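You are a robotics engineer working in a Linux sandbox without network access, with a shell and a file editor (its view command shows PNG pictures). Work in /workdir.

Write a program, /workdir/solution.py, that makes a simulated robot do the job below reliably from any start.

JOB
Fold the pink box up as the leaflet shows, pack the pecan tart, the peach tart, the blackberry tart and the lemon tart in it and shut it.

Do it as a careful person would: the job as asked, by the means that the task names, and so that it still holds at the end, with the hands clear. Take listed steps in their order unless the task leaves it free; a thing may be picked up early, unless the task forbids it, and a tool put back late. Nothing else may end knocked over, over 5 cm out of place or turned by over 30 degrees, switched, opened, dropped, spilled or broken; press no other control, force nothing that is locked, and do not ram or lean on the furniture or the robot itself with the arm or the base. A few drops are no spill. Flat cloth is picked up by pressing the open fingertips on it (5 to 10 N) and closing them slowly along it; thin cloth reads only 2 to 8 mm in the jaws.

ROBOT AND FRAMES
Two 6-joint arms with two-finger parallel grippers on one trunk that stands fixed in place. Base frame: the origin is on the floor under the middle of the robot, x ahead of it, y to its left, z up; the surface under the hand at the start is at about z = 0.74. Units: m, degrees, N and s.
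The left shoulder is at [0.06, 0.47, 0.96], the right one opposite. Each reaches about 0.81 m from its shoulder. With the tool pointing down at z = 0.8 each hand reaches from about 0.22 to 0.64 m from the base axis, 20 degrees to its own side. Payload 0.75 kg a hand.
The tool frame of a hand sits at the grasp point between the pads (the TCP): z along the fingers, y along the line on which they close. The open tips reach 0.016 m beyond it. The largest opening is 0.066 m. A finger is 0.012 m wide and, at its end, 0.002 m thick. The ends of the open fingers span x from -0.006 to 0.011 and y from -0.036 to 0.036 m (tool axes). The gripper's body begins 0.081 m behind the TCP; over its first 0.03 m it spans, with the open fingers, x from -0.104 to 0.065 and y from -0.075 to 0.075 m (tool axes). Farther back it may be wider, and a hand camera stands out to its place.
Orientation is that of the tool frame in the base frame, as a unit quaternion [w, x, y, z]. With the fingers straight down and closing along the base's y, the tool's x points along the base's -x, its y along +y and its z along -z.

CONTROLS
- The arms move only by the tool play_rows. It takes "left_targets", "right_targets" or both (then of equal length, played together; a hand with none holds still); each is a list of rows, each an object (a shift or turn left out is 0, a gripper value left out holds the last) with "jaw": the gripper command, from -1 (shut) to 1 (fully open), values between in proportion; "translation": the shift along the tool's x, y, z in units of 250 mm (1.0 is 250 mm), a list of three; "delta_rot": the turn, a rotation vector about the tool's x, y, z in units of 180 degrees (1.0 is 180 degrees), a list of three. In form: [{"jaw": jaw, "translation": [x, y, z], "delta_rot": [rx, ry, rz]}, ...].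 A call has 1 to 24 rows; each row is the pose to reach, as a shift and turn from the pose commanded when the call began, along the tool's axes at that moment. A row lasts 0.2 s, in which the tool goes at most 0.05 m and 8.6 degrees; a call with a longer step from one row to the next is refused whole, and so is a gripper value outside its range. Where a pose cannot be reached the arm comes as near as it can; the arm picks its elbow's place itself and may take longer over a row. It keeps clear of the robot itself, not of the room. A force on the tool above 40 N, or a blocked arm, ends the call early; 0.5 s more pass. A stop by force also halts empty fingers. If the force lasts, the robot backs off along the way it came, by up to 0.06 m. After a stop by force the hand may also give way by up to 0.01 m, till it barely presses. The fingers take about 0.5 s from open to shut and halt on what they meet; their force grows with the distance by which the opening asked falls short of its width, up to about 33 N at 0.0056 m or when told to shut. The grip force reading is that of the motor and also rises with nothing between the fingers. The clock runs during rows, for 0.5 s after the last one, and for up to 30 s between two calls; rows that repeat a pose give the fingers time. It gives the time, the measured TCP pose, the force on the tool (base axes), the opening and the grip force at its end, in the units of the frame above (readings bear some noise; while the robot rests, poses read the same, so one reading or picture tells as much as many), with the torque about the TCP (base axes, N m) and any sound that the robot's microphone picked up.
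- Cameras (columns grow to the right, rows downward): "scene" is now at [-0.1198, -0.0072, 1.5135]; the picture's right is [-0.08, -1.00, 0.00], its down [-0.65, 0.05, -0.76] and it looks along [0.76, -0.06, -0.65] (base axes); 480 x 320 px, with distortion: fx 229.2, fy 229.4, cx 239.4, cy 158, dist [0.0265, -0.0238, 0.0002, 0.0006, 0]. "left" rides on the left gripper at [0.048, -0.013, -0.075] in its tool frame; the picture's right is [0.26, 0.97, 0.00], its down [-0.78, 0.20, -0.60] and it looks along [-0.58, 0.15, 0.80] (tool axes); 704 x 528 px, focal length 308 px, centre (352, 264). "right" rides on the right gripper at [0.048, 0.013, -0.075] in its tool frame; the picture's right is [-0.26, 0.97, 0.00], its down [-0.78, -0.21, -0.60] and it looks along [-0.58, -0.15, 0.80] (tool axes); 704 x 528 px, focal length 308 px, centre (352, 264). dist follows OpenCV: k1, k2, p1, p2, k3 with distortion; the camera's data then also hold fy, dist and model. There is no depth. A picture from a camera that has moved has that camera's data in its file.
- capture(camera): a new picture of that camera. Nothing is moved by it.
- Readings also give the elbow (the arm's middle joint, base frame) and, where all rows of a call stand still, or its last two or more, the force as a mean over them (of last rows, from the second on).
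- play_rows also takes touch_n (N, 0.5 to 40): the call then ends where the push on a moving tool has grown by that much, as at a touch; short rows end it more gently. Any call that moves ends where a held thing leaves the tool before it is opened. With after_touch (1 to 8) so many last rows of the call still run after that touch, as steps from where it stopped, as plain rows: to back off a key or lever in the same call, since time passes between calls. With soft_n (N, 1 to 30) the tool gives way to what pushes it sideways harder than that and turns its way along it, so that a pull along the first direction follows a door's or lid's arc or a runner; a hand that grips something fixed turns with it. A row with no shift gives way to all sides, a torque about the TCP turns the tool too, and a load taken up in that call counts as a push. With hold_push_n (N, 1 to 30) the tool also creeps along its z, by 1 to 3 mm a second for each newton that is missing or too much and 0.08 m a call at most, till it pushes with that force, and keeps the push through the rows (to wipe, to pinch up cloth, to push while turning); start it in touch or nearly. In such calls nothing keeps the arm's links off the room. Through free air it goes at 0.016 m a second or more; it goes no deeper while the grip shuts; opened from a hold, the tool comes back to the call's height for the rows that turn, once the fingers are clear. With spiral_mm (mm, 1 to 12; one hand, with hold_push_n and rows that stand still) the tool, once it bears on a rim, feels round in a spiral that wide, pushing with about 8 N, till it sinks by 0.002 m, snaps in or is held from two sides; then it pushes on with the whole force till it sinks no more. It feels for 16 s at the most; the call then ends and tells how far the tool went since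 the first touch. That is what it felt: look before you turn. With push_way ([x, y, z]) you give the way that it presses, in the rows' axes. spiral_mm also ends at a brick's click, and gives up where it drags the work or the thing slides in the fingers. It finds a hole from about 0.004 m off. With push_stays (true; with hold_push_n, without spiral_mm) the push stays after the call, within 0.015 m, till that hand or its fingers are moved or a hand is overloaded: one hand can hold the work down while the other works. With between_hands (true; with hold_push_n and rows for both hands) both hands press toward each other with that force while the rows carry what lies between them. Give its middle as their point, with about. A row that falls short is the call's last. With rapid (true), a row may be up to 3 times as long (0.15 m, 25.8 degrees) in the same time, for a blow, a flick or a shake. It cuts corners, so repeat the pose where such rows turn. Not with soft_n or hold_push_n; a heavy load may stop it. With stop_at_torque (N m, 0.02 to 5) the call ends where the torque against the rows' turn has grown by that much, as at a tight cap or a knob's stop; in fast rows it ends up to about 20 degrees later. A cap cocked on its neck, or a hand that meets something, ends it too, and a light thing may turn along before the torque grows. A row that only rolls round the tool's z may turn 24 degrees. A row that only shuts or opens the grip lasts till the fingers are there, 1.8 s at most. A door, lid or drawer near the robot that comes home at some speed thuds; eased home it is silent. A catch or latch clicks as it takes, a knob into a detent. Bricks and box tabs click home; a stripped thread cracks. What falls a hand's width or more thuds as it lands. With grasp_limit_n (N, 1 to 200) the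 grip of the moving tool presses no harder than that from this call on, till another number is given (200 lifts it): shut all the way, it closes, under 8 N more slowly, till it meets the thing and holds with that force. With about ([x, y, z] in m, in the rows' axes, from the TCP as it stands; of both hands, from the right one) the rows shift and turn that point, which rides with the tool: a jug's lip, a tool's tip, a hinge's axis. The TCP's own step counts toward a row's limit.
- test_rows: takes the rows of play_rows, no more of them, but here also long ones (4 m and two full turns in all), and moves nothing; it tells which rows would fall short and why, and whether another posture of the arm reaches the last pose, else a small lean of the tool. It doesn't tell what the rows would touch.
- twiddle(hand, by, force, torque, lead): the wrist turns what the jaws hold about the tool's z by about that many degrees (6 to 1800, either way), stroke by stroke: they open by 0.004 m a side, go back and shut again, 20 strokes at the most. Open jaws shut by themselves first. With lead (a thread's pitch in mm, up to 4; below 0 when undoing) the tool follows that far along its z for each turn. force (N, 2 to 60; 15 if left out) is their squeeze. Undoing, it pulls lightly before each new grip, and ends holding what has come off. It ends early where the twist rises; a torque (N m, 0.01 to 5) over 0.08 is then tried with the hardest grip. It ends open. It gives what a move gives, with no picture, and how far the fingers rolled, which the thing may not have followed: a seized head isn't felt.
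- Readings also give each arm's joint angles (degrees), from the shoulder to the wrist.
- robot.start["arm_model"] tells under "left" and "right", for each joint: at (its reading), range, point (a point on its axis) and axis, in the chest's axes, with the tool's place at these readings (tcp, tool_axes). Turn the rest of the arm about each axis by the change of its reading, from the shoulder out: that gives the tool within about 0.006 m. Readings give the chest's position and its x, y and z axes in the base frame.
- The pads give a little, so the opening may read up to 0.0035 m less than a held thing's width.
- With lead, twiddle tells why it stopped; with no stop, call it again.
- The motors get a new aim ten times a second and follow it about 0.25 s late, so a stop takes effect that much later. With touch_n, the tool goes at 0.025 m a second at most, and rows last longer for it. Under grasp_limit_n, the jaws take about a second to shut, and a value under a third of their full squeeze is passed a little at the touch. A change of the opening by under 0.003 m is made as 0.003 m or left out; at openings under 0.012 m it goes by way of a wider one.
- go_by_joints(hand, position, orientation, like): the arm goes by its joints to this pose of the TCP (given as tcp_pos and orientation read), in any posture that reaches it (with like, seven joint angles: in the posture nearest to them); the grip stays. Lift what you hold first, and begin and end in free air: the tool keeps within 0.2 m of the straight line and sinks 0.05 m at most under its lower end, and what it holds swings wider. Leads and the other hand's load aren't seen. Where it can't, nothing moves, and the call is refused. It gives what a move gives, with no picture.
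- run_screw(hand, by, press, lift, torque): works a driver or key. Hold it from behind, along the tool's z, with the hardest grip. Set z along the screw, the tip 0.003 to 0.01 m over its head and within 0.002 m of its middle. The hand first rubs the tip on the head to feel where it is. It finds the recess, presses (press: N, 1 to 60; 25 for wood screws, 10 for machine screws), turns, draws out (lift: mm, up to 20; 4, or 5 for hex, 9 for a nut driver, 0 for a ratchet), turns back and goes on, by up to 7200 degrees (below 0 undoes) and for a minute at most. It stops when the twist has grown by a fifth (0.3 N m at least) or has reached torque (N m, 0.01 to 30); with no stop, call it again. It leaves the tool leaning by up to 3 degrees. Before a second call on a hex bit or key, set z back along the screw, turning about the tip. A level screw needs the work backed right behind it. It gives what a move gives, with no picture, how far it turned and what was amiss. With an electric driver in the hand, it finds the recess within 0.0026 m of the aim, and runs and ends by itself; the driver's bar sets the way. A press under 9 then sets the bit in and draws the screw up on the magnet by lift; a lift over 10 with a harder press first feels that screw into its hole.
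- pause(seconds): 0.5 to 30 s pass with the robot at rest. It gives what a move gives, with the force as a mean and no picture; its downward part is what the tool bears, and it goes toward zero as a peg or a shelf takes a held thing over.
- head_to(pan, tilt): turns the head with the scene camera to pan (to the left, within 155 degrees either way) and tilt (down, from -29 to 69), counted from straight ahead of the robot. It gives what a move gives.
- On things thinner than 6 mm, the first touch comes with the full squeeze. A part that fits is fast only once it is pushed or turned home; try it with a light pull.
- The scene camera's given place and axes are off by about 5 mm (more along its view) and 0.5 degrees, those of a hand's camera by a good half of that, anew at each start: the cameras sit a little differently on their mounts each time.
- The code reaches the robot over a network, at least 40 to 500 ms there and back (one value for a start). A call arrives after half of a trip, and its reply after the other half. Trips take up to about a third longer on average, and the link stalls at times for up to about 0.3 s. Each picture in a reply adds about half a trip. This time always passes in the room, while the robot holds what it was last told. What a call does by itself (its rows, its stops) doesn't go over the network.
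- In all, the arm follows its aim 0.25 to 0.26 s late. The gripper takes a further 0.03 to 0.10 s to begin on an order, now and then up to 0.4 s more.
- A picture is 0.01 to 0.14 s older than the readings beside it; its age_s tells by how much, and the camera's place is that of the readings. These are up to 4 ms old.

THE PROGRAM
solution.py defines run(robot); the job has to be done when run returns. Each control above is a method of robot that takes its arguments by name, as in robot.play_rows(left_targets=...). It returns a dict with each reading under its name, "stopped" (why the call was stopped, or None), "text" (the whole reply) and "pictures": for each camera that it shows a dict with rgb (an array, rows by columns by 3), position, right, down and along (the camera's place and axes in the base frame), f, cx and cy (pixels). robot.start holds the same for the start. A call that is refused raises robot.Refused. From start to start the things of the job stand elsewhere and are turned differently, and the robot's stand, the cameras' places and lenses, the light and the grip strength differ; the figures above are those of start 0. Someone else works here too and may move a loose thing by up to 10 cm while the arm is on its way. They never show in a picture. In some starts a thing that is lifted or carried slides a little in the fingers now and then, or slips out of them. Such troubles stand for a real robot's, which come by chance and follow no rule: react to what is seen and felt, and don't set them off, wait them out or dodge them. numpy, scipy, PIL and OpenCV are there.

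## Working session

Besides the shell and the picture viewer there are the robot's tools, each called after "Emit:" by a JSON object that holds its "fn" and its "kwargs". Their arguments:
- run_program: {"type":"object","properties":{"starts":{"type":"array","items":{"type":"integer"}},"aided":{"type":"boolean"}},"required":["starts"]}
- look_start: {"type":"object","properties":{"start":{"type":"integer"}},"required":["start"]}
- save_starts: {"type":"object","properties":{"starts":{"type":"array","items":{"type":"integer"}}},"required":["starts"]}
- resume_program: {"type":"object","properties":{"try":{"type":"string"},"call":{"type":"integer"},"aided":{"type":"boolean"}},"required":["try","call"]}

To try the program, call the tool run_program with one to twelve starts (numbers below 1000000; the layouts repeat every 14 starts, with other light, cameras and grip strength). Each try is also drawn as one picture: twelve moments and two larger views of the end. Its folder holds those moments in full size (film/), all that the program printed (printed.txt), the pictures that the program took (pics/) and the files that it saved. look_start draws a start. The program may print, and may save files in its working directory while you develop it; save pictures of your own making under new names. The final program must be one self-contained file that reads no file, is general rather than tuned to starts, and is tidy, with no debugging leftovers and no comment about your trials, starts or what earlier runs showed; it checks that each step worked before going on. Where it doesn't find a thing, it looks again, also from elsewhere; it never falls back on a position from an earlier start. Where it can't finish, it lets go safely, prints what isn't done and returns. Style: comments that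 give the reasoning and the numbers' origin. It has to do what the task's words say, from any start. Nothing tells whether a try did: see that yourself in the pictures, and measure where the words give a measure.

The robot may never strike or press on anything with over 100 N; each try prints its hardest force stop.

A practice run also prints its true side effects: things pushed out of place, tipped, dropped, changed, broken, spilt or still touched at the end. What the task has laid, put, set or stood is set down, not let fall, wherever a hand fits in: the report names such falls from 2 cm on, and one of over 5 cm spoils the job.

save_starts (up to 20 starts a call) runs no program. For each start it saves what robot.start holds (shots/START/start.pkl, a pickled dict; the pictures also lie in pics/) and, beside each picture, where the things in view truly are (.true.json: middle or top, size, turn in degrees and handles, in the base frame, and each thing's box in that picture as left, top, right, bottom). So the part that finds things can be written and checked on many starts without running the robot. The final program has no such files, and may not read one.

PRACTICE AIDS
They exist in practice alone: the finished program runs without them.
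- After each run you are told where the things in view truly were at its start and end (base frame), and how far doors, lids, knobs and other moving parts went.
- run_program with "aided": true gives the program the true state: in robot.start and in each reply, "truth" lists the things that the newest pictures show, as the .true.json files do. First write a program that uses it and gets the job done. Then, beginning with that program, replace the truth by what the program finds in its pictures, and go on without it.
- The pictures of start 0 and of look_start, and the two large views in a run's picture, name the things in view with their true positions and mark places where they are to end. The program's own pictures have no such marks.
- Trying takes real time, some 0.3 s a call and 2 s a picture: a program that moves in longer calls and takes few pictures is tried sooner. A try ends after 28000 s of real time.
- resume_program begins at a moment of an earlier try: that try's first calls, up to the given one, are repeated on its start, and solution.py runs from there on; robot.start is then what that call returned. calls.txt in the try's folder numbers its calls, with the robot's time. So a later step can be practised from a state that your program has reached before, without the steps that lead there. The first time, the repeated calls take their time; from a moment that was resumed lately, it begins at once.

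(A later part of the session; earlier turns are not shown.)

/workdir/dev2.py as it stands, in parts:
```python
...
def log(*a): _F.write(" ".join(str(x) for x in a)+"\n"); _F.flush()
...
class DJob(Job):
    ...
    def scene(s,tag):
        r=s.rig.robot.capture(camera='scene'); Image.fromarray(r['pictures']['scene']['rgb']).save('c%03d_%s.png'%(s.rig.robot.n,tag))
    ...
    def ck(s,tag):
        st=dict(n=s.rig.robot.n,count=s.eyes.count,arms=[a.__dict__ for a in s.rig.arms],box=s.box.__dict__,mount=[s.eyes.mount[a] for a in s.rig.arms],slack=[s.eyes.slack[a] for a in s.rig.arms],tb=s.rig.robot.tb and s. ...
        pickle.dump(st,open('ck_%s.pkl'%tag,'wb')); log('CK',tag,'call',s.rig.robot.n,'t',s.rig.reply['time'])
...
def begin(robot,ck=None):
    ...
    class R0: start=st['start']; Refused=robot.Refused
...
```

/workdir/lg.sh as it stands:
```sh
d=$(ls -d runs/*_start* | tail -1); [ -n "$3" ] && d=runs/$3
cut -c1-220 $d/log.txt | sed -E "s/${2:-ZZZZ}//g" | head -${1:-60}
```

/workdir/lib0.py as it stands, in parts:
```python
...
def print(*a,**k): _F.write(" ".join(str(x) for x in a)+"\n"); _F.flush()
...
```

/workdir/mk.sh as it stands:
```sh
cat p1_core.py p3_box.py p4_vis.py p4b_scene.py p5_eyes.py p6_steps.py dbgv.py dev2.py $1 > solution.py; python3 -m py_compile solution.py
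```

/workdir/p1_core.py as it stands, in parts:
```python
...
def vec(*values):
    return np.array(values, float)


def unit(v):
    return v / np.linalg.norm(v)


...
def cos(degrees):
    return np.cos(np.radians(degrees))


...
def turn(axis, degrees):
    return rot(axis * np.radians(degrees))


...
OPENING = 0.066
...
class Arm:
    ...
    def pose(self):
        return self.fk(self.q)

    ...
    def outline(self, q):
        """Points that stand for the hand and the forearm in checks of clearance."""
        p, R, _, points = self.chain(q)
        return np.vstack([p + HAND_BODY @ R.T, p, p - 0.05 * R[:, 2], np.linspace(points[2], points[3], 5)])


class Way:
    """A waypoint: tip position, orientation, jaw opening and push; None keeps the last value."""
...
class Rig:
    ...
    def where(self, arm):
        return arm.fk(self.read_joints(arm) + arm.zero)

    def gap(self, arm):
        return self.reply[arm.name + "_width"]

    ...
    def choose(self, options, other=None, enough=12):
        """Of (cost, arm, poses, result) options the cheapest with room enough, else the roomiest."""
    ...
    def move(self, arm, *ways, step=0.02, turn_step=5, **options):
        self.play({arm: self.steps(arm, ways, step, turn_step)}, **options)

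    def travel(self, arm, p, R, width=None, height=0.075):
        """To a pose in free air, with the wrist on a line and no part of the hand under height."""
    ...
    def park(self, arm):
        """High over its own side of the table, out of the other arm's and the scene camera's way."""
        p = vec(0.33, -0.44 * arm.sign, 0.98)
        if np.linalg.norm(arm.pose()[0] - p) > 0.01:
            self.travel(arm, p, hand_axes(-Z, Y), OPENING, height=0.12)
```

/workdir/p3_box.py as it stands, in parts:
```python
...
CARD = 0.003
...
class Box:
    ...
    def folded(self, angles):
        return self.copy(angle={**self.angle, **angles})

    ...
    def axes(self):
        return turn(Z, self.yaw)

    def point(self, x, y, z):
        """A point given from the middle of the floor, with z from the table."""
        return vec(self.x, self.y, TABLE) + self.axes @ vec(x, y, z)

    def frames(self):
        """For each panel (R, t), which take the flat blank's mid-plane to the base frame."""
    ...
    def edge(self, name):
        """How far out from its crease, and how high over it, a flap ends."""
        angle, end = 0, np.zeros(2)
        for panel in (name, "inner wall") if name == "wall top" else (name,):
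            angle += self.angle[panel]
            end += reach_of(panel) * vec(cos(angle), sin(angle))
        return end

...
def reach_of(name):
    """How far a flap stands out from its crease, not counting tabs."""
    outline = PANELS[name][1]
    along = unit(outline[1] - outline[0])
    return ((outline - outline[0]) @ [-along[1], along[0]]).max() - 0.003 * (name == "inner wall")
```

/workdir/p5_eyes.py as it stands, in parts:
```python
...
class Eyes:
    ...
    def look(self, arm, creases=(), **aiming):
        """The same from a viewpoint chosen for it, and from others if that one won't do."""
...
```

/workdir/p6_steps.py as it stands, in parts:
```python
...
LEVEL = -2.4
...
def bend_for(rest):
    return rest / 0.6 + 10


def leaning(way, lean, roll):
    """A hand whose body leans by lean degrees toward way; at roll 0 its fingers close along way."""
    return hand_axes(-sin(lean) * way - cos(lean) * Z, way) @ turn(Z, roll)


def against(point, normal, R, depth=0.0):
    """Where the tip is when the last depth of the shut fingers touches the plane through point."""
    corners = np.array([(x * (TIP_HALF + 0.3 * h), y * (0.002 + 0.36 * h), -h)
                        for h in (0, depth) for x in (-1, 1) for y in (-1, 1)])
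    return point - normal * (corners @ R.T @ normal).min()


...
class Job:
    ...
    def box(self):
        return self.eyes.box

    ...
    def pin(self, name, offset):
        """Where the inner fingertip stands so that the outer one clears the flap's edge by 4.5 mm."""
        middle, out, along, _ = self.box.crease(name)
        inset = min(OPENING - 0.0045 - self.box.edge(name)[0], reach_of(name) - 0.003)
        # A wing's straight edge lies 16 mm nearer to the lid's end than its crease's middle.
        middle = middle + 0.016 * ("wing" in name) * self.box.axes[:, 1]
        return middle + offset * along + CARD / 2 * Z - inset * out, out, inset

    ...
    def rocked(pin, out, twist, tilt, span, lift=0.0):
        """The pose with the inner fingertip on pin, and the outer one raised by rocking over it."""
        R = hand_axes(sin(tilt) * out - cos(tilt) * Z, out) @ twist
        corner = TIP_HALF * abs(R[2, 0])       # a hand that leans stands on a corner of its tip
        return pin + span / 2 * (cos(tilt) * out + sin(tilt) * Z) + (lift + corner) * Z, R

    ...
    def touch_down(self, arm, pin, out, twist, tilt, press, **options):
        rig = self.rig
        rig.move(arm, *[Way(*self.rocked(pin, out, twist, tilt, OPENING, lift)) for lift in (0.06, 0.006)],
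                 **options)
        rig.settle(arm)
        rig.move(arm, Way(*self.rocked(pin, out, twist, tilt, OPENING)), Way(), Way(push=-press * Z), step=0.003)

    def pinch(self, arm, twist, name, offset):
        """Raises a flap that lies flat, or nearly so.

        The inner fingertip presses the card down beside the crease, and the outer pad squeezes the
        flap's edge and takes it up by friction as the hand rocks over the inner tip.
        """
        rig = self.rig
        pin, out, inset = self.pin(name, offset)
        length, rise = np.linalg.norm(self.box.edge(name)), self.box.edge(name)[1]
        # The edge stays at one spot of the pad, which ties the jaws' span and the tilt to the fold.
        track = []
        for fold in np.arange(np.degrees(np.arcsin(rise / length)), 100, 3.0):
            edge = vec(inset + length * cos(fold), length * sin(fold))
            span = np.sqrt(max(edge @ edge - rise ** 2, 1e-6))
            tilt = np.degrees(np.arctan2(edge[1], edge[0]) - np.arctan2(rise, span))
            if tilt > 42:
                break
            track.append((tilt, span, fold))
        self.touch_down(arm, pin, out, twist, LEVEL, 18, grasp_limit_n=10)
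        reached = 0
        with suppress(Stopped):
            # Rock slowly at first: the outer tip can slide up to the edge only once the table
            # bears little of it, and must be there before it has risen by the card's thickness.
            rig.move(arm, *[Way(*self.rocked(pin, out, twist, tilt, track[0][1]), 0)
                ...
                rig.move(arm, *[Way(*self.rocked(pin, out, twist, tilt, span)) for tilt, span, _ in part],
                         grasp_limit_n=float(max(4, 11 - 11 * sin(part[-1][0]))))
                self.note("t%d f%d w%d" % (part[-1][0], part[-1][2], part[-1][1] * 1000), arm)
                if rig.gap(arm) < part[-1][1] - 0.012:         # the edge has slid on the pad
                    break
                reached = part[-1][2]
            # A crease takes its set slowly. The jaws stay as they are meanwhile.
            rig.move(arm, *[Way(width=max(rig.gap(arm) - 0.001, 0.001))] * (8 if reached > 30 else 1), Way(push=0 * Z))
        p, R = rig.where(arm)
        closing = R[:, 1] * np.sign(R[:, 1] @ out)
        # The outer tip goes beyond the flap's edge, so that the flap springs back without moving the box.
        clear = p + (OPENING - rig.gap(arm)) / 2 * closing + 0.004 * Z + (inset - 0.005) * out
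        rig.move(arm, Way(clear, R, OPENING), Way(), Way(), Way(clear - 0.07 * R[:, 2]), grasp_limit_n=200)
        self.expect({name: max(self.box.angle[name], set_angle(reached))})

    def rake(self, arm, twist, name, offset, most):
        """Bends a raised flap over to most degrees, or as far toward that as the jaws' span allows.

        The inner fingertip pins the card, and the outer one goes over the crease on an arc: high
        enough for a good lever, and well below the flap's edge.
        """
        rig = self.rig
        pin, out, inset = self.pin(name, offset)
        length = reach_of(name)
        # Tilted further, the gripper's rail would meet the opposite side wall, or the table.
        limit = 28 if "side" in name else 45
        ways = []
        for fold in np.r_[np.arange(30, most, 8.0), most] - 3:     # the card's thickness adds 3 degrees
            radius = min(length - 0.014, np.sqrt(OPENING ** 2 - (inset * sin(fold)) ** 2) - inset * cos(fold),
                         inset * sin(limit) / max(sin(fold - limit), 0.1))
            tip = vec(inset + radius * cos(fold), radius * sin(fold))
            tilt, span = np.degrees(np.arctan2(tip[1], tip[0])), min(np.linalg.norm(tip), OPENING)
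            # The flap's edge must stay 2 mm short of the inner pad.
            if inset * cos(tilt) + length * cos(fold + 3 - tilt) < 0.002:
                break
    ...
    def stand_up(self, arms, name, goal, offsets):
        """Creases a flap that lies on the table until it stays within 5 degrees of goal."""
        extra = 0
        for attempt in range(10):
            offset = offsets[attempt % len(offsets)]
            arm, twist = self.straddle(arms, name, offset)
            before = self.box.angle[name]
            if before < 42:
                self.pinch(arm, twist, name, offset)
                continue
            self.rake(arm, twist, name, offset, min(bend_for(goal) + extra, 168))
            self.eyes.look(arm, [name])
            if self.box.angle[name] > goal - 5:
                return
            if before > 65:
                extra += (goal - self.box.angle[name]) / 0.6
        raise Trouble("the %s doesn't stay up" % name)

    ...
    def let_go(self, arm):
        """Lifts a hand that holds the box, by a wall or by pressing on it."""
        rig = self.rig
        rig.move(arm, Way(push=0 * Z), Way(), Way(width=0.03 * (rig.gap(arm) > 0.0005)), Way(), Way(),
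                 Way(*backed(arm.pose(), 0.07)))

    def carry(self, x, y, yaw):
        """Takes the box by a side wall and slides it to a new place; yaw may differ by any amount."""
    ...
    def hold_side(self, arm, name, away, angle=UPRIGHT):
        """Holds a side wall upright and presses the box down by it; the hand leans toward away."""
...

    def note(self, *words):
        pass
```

```bash
cd /workdir && python3 - <<'E'
s=open('p6_steps.py').read()
old=s[s.index("        rig = self.rig\n        pin, out, inset = self.pin(name, offset)\n        length, rise"):s.index("        p, R = rig.where(arm)\n        closing = R[:, 1] * np.sign")]
new='''        rig = self.rig
        pin, out, inset = self.pin(name, offset)
        length, rise = np.linalg.norm(self.box.edge(name)), self.box.edge(name)[1]
        # The inner tip slides under about 0.6 of the press. So the squeeze is light, and the arm
        # adds to it on the outer pad's side. A raised flap needs less, as the squeeze lifts it too.
        flat = rise < 0.006
        squeeze, push = 8 if flat else 6, -19 * Z - 4 * out
        self.touch_down(arm, pin, out, twist, LEVEL if flat else 0, 19, grasp_limit_n=squeeze)
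        reached, tilt = 0, 0
        with suppress(Stopped):
            # Rock slowly at first: the outer tip can slide up to the edge only once the table
            # bears little of it, and must be there before it has risen by the card's thickness.
            rig.move(arm, *[Way(*self.rocked(pin, out, twist, lead, OPENING - 0.0045), 0, push)
                            for lead in np.r_[[LEVEL] * 5, np.linspace(LEVEL, 0, 12)] * flat])
            self.note("pinch", arm)
            for goal in (10, 20, 31, 42):
                span = rig.gap(arm)
                if span < 0.5 * length:                        # the edge has slid on the pad, or off it
                    break
                # Rock about the inner tip where it now is.
                pin = pin + out * (out @ (rig.where(arm)[0] - pin) - span / 2 * cos(tilt))
                rig.move(arm, *[Way(*self.rocked(pin, out, twist, lead, span - 0.0002 * (lead - tilt)))
                                for lead in np.linspace(tilt, goal, 5)[1:]],
                         grasp_limit_n=float(max(4, squeeze - goal / 14)))
                self.note("t%d" % goal, arm)
                tilt, reached = goal, np.degrees(np.arcsin(rise / length)) + 1.2 * tilt
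            # A crease takes its set slowly. The jaws stay as they are meanwhile.
            rig.move(arm, *[Way(width=max(rig.gap(arm) - 0.001, 0.001))] * (8 if reached > 30 else 1), Way(push=0 * Z))
'''
s=s.replace(old,new)
open('p6_steps.py','w').write(s)
E
cat > e2.py <<'E'
def main(robot):
    j,_=begin(robot,'052_start8/ck_be.pkl'); rig,eyes=j.rig,j.eyes; L,R=rig.arms
    rig.park(R)
    j.stand_up([L],'wing+',90,[0.0,0.015,-0.015]); j.ck('w1')
    j.stand_up([L],'wing-',90,[0.0,0.015,-0.015]); j.ck('w2')
    j.stand_up([L],'flap',65,[0.0,0.015,-0.015]); j.ck('fl')
E
cat > pl.py <<'E'
import re,sys,glob
d=sorted(glob.glob('runs/*_start*'))[-1] if len(sys.argv)<2 else 'runs/'+sys.argv[1]
cur='';key=None
for l in open(d+'/log.txt'):
    l=l.rstrip()
    m=re.match(r'LOOK\d+ +(FAILED)? ?\(([^)]*)\) (.*?) ?sup.*true \(([^)]*)\) ?(.*)',l)
    if m:
        if cur: print(cur); cur=''
        k=re.findall(r'([A-Z]+[+-]?)=',m.group(3)+m.group(5)); key=k[0] if k else key
        cur='%s%s|%s (%s):'%('F!' if m.group(1) else '',m.group(3),m.group(5),m.group(4).replace('.0','')); continue
    m=re.match(r'#\d+ (pinch|t\d+|most \d+).*? [LR] e\[ *(\S+).*w([\d.]+) \(.*?\) (.*)',l)
    if m:
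        a=dict(re.findall(r'([A-Z]+[+-]?)=(-?\d+)',m.group(4)))
        cur+=' %s:w%.0f/%s'%(m.group(1)[0] if m.group(1)=='pinch' else m.group(1),float(m.group(3)),a.get(key) or [v for k,v in a.items() if k in('W+','W-','FL','S+','S-','WT')][-1:]); continue
    if 'STOP' in l: cur+=' STOP' if 'left the tool' in l else ' FORCESTOP'; continue
    if cur: print(cur); cur=''
    if not l.startswith('  '): print(l[:130])
print(cur)
E
sh mk.sh e2.py
```

```text
(no output)
```

Emit:
{"fn": "resume_program", "kwargs": {"try": "052_start8", "call": 305, "aided": true}}

```text
start 8: the program ran to its end; ended at 914 s after 131 calls; force stops 0; side effects: none; picture: runs/054_start8/film.png
truly, at the start (base frame, m): pink box middle [0.445, 0.049, 0.741], turned 1.0 degrees; pecan tart middle [0.453, -0.267, 0.755], turned -179.0 degrees; pink box inside top [0.445, 0.051, 0.743], turned 1.0 degrees; peach tart middle [0.371, -0.269, 0.755], turned -142.0 degrees; blackberry tart middle [0.455, -0.357, 0.755], turned -105.0 degrees; lemon tart middle [0.373, -0.359, 0.755], turned -68.0 degrees; small baking sheet middle [0.413, -0.313, 0.744], turned -179.0 degrees; pink box left side middle [0.343, 0.048, 0.741], turned to -0.0 degrees (shut 90.0, open 0.0); pink box left front ear middle [0.344, -0.059, 0.741], turned to -0.0 degrees (shut 90.0, open 0.0); pink box left back ear middle [0.342, 0.155, 0.741], turned to 0.0 degrees (shut 90.0, open 0.0); pink box front wall middle [0.446, -0.058, 0.741], turned to -0.0 degrees (shut 90.0, open 0.0); pink box wall top middle [0.446, -0.087, 0.741], turned to -0.0 degrees (shut 90.0, open 0.0); pink box inner wall middle [0.446, -0.115, 0.741], turned to 0.0 degrees (shut 90.0, open 0.0); pink box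 back wall middle [0.444, 0.157, 0.741], turned to -0.0 degrees (shut 90.0, open 0.0); pink box left lid wing middle [0.351, 0.261, 0.741], turned to 0.0 degrees (shut 90.0, open 0.0); pink box right side middle [0.547, 0.05, 0.741], turned to -0.0 degrees (shut 90.0, open 0.0)
truly, at the end (base frame, m): pink box middle [0.414, 0.0, 0.742], turned 5.0 degrees; pecan tart middle [0.453, -0.267, 0.755], turned -179.0 degrees; pink box inside top [0.413, 0.002, 0.743], turned 5.0 degrees; peach tart middle [0.371, -0.269, 0.755], turned -142.0 degrees; blackberry tart middle [0.455, -0.357, 0.755], turned -105.0 degrees; lemon tart middle [0.373, -0.359, 0.755], turned -68.0 degrees; pink box lid flap middle [0.388, 0.294, 0.76], turned to 63.0 degrees (shut 90.0, open 0.0); pink box left lid wing middle [0.322, 0.205, 0.761], turned to 86.4 degrees (shut 90.0, open 0.0); pink box lid middle [0.395, 0.208, 0.741], turned to 0.0 degrees (shut 90.0, open 0.0); pink box right lid wing middle [0.474, 0.219, 0.76], turned to 68.6 degrees (shut 90.0, open 0.0); pink box back wall middle [0.404, 0.107, 0.742], turned to -0.0 degrees (shut 90.0, open 0.0); pink box left back ear middle [0.359, 0.078, 0.766], turned to 81.1 degrees (shut 90.0, open 0.0); pink box right back ear middle [0.455, 0.085, 0.768], turned to 84.5 degrees (shut 90.0, open 0.0); pink box left side middle [0.338, -0.007, 0.767], turned to 91.4 degrees (shut 90.0, open 0.0); pink box right side middle [0.49, 0.007, 0.767], turned to 88.7 degrees (shut 90.0, open 0.0); small baking sheet middle [0.413, -0.313, 0.744], turned -179.0 degrees
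truly, parts that move: pink box left side turns from 90 (shut) to 0 (open) degrees: -0 at the start, -0 to 91.5 on the way, 91.4 at the end; pink box left front ear turns from 90 (shut) to 0 (open) degrees: -0 at the start, -0 to 89.6 on the way, 89.6 at the end; pink box left back ear turns from 90 (shut) to 0 (open) degrees: 0 at the start, 0 to 82.8 on the way, 81.1 at the end; pink box front wall turns from 90 (shut) to 0 (open) degrees: -0 at the start, -0 to 89.5 on the way, 89.5 at the end; pink box wall top turns from 90 (shut) to 0 (open) degrees: -0 at the start, -0 to 79.6 on the way, 79.6 at the end; pink box inner wall turns from 90 (shut) to 0 (open) degrees: 0 at the start, 0 to 99.6 on the way, 99.4 at the end; pink box back wall turns from 90 (shut) to 0 (open) degrees: -0 at the start, -0.2 to 0.1 on the way, -0 at the end; pink box left lid wing turns from 90 (shut) to 0 (open) degrees: 0 at the start, 0 to 152.6 on the way, 86.4 at the end
```

```bash
cd /workdir && python3 pl.py | head -50
```

```text
| (426 38 0): p:w59/['2'] t10:w58/['15'] t20:w41/['91'] t31:w0/['91']
W+=-2| (420 37 2): p:w57/3 t10:w56/16 t20:w27/7 t31:w0/7
W+=5|W+=7 (415 35 4): p:w60/9 t10:w59/23 t20:w57/38 t31:w48/45 t42:w45/56
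W+=27|W+=28 (402 31 7):
W+=24|W+=28 (402 31 7): p:w58/29 t10:w54/44 t20:w47/56 t31:w39/69 t42:w36/82 STOP
W+=44|W+=44 (393 28 9): most 160:w12/153
W+=87|W+=86 (390 28 9):
CK w1 call 364 t 766.4
W-=-2| (390 28 9): p:w61/3 t10:w60/14 t20:w41/['86'] t31:w11/['86']
W-=-3| (393 27 9): p:w62/3 t10:w62/17 t20:w60/32 t31:w56/48 t42:w52/63
W-=32|W-=32 (397 23 5): p:w39/65 t10:w26/95 t20:w21/124
W-=66|W-=68 (400 22 5): most 160:w16/153
F!W-=90|W-=86 (405 21 4):
F!W-=90|W-=86 (405 21 4):
W-=87|W-=86 (405 21 4):
CK w2 call 411 t 865.0
FL=1| (405 21 4): p:w61/4 t10:w60/17 t20:w58/31 t31:w56/46 t42:w53/61 STOP
FL=47|FL=31 (412 2 5): most 118:w29/113
FL=63|FL=63 (414 0 5):
CK fl call 436 t 913.7
```

```bash
cd /workdir
python3 - <<'E'
s=open('p6_steps.py').read()
s=s.replace("reach_of(name) - 0.003)\n","reach_of(name) + 0.003 - 0.006 * (\"side\" in name))\n")
s=s.replace('''        # Tilted further, the gripper's rail would meet the opposite side wall, or the table.
        limit = 28 if "side" in name else 45
''','''        # Tilted further, the gripper's rail would meet the opposite side wall or wing.
        limit = 28 if "side" in name else 32
''')
s=s.replace("min(bend_for(goal) + extra, 168))\n            self.eyes.look(arm, [name])","min(bend_for(goal) + extra, 175))\n            self.eyes.look(arm, [name])")
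s=s.replace('''    def note(self''','''    def on_lid(self, R, back_wall, lid):
        """Where shut fingers push the lid's outer face, 18 mm from its end."""
        F, t = self.box.folded({"back wall": back_wall, "lid": lid}).frames()["lid"]
        end = t + F @ vec(0, 0.2855, -CARD / 2)
        # Until the lid is steeper than the finger's flank, its end rests on that flank.
        flank = -R[:, 2] * 0.018 + unit(np.cross(R[:, 2], self.box.axes[:, 0])) * 0.009 * -1
        lying = end - flank
        return against(end - 0.019 * F[:, 1], -F[:, 2], R) if back_wall > 65 else lying

    def note(self''')
open('p6_steps.py','w').write(s)
E
cat > e2.py <<'E'
def main(robot):
    j,done=begin(robot,'054_start8/ck_fl.pkl'); rig,eyes=j.rig,j.eyes; L,R=rig.arms
    j.stand_up([L],'flap',99,[0.0]); j.stand_up([L],'wing+',92,[0.0]); j.stand_up([L],'wing-',92,[0.0])
    j.carry(0.43,0.04,0); eyes.look(L,['wing+','wing-','flap']); j.ck('ready')
    box=j.box; back=box.axes@Y; across=box.axes@X
    rig.park(L)
    j.hold_side(R,'side-',-Y,90)
    rig.move(R,Way(push=0*Z)); p0,R0=R.pose(); pivot=box.point(0,-0.083,0); T=turn(across,8)
    rig.move(R,Way(pivot+T@(p0-pivot),T@R0),Way(),turn_step=2); j.note('tilted',R); j.scene('tilt')
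    def tip(Rm,bw,lid):
        F,t=box.folded({'back wall':bw,'lid':lid}).frames()['lid']; end=t+F@vec(0,0.2855,-CARD/2)
        if bw>65: return against(end-0.019*F[:,1],-F[:,2],Rm)
        n=unit(np.cross(Rm[:,2],across)); n*=np.sign(n[2])
        return end+0.018*Rm[:,2]-0.0095*n
    stages=[(b,0) for b in (5,10,20,30,40,50,60,70,80,90)]+[(90,a) for a in (10,20,30,40,50,60,70,80,90)]
    opts=[]
    for lean,roll in product((42,38,34),(0,90,180,270)):
        Rm=leaning(back,lean,roll); poses=[(tip(Rm,*s),Rm) for s in stages]
        opts.append((42-lean,L,poses,Rm))
    Rm=rig.choose(opts)
    first=tip(Rm,5,0); rig.travel(L,first+0.03*back+0.03*Z,Rm,0)
    rig.move(L,Way(first+0.025*back),Way(first,push=-1*back),Way(),step=0.005); j.note('under',L)
    rig.move(R,Way(p0,R0),Way(push=-10*Z),turn_step=2); j.note('down',L)
    for grp in (stages[1:4],stages[4:8],stages[8:11],stages[11:13],stages[13:14],stages[14:15]):
        rig.move(L,*[Way(tip(Rm,*s)) for s in grp],step=0.008); j.note(str(grp[-1]),L)
    j.scene('e40'); j.let_go(R); j.note('R off',L); j.ck('e40')
    rig.move(L,*[Way(tip(Rm,90,a)) for a in (60,70)],step=0.006); j.note('70',L)
    opts=[]
    for lean,roll in product((45,40,35),(0,90,180,270)):
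        Rg=leaning(-back,lean,roll); poses=[(against(box.point(0,y,z),-back,Rg),Rg) for y,z in ((-0.11,0.09),(-0.067,0.074))]
        opts.append((45-lean,R,poses,poses))
    g=rig.choose(opts,L.outline(L.q))
    rig.travel(R,*g[0],0); rig.move(R,Way(*g[1]),Way(),step=0.006); j.note('guide',R); j.scene('guide')
    rig.move(L,*[Way(tip(Rm,90,a)) for a in (75,80)],Way(),step=0.004); j.note('80',L)
    rig.move(R,Way(*g[0])); j.note('guide off',L)
    rig.move(L,*[Way(tip(Rm,90,a)) for a in (85,90)],Way(push=-5*Z-back),Way(),Way(),step=0.004); j.note('shut',L); j.scene('shut'); j.ck('shut')
    rig.move(L,Way(push=0*Z),Way(tip(Rm,90,90)+0.01*Z),Way()); j.note('lift10',L)
    rig.move(L,Way(tip(Rm,90,90)+0.12*Z),Way()); j.note('lift',L); rig.park(L); rig.park(R); j.note('end'); j.scene('end')
E
sh mk.sh e2.py
```

```text
(no output)
```

Emit:
{"fn": "resume_program", "kwargs": {"try": "054_start8", "call": 436, "aided": true}}

```text
start 8: the program ran to its end; ended at 954 s after 26 calls; force stops 0; side effects: none; picture: runs/055_start8/film.png
truly, at the start (base frame, m): pink box middle [0.445, 0.049, 0.741], turned 1.0 degrees; pecan tart middle [0.453, -0.267, 0.755], turned -179.0 degrees; pink box inside top [0.445, 0.051, 0.743], turned 1.0 degrees; peach tart middle [0.371, -0.269, 0.755], turned -142.0 degrees; blackberry tart middle [0.455, -0.357, 0.755], turned -105.0 degrees; lemon tart middle [0.373, -0.359, 0.755], turned -68.0 degrees; small baking sheet middle [0.413, -0.313, 0.744], turned -179.0 degrees; pink box left side middle [0.343, 0.048, 0.741], turned to -0.0 degrees (shut 90.0, open 0.0); pink box left front ear middle [0.344, -0.059, 0.741], turned to -0.0 degrees (shut 90.0, open 0.0); pink box left back ear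 middle [0.342, 0.155, 0.741], turned to 0.0 degrees (shut 90.0, open 0.0); pink box front wall middle [0.446, -0.058, 0.741], turned to -0.0 degrees (shut 90.0, open 0.0); pink box wall top middle [0.446, -0.087, 0.741], turned to -0.0 degrees (shut 90.0, open 0.0); pink box inner wall middle [0.446, -0.115, 0.741], turned to 0.0 degrees (shut 90.0, open 0.0); pink box back wall middle [0.444, 0.157, 0.741], turned to -0.0 degrees (shut 90.0, open 0.0); pink box left lid wing middle [0.351, 0.261, 0.741], turned to 0.0 degrees (shut 90.0, open 0.0); pink box right side middle [0.547, 0.05, 0.741], turned to -0.0 degrees (shut 90.0, open 0.0)
truly, at the end (base frame, m): pink box middle [0.415, -0.004, 0.741], turned 5.0 degrees; pecan tart middle [0.453, -0.267, 0.755], turned -179.0 degrees; pink box inside top [0.414, -0.002, 0.743], turned 5.0 degrees; peach tart middle [0.371, -0.269, 0.755], turned -142.0 degrees; blackberry tart middle [0.455, -0.357, 0.755], turned -105.0 degrees; lemon tart middle [0.373, -0.359, 0.755], turned -68.0 degrees; pink box lid flap middle [0.39, 0.28, 0.762], turned to 91.2 degrees (shut 90.0, open 0.0); pink box lid middle [0.396, 0.204, 0.741], turned to -0.0 degrees (shut 90.0, open 0.0); pink box left lid wing middle [0.323, 0.201, 0.761], turned to 86.3 degrees (shut 90.0, open 0.0); pink box right lid wing middle [0.475, 0.215, 0.76], turned to 68.6 degrees (shut 90.0, open 0.0); pink box back wall middle [0.405, 0.103, 0.741], turned to -0.0 degrees (shut 90.0, open 0.0); pink box left back ear middle [0.36, 0.074, 0.766], turned to 81.1 degrees (shut 90.0, open 0.0); pink box right back ear middle [0.456, 0.081, 0.768], turned to 84.5 degrees (shut 90.0, open 0.0); pink box left side middle [0.339, -0.011, 0.767], turned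 to 91.4 degrees (shut 90.0, open 0.0); pink box right side middle [0.491, 0.003, 0.767], turned to 88.7 degrees (shut 90.0, open 0.0); small baking sheet middle [0.413, -0.313, 0.744], turned -179.0 degrees
truly, parts that move: pink box left side turns from 90 (shut) to 0 (open) degrees: -0 at the start, -0 to 91.5 on the way, 91.4 at the end; pink box left front ear turns from 90 (shut) to 0 (open) degrees: -0 at the start, -0 to 89.6 on the way, 89.6 at the end; pink box left back ear turns from 90 (shut) to 0 (open) degrees: 0 at the start, 0 to 82.8 on the way, 81.1 at the end; pink box front wall turns from 90 (shut) to 0 (open) degrees: -0 at the start, -0 to 89.5 on the way, 89.5 at the end; pink box wall top turns from 90 (shut) to 0 (open) degrees: -0 at the start, -0 to 79.7 on the way, 79.7 at the end; pink box inner wall turns from 90 (shut) to 0 (open) degrees: 0 at the start, 0 to 99.6 on the way, 99.4 at the end; pink box back wall turns from 90 (shut) to 0 (open) degrees: -0 at the start, -0.2 to 0.1 on the way, -0 at the end; pink box left lid wing turns from 90 (shut) to 0 (open) degrees: 0 at the start, 0 to 152.6 on the way, 86.3 at the end
```

```bash
cd /workdir && sh lg.sh 60 '(FE|S)[+-]=-?[0-9]+ ?|(FW|WT|IW)=[0-9]+ ?|; the commanded.*|stopped in |the held thing | sup.*sd' | cut -c1-150
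```

```text
LOOK56  (413.2 3.7 5.0) FL=64 0.7 | true (414.0 0.0 5.0) FL=63
#442 most 166 inset 42 L e[-0.6  3.4 -0. ] F[ 3  1 11] w16.0 (414.0 0.0 5.0) W+=69 W-=86 FL=162
LOOK57  (415.0 -0.4 5.3) FL=91 0.5 | true (415.0 -4.0 5.0) FL=91
LOOK58 FAILED (415.0 -0.4 5.3) FL=91 10.0 | true (415.0 -4.0 5.0) FL=91
LOOK59  (414.9 -0.1 5.2) FL=91 0.5 | true (415.0 -4.0 5.0) FL=91
LOOK60 FAILED (414.9 -0.1 5.2) FL=91 10.0 | true (415.0 -4.0 5.0) FL=91
LOOK61  (415.6 -0.4 5.4) FL=91 0.4 | true (415.0 -4.0 5.0) FL=91
LOOK62 FAILED (415.6 -0.4 5.4) FL=91 10.0 | true (415.0 -4.0 5.0) FL=91
LOOK63  (414.7 -0.2 5.3) FL=91 0.5 | true (415.0 -4.0 5.0) FL=91
LOOK64 FAILED (414.7 -0.2 5.3) FL=91 10.0 | true (415.0 -4.0 5.0) FL=91
LOOK65  (415.4 -0.3 5.3) FL=91 0.4 | true (415.0 -4.0 5.0) FL=91
Traceback (most recent call last):
  File "solution.py", line 1543, in run
    try: main(robot)
         ~~~~^^^^^^^
  File "solution.py", line 1547, in main
    j.stand_up([L],'flap',99,[0.0]); j.stand_up([L],'wing+',92,[0.0]); j.stand_up([L],'wing-',92,[0.0])
    ~~~~~~~~~~^^^^^^^^^^^^^^^^^^^^^
  File "solution.py", line 1257, in stand_up
    arm, twist = self.straddle(arms, name, offset)
                 ~~~~~~~~~~~~~^^^^^^^^^^^^^^^^^^^^
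  File "solution.py", line 1170, in straddle
    raise Trouble("the %s keeps moving away" % name)
<run_path>.Trouble: the flap keeps moving away
```

```bash
cd /workdir && ls && wc -l p*.py dev2.py dbgv.py e2.py
```

```text
L.py
__pycache__
cal.pkl
dbg
dbgv.py
dev1.py
dev2.py
e1.py
e2.py
kin0.py
klib.py
lg.sh
lib0.py
mk.sh
mont.py
off.py
old
p1_core.py
p3_box.py
p4_vis.py
p4b_scene.py
p5_eyes.py
p6_steps.py
pics
pl.py
rect.py
runs
shots
solution.py
start0
t1.py
t2.py
t3.py
t4.py
t5.py
t6.py
t7.py
t8.py
vis0.py
  392 p1_core.py
   96 p3_box.py
  307 p4_vis.py
  114 p4b_scene.py
  158 p5_eyes.py
  393 p6_steps.py
   18 pl.py
   63 dev2.py
   21 dbgv.py
   38 e2.py
 1600 total
```

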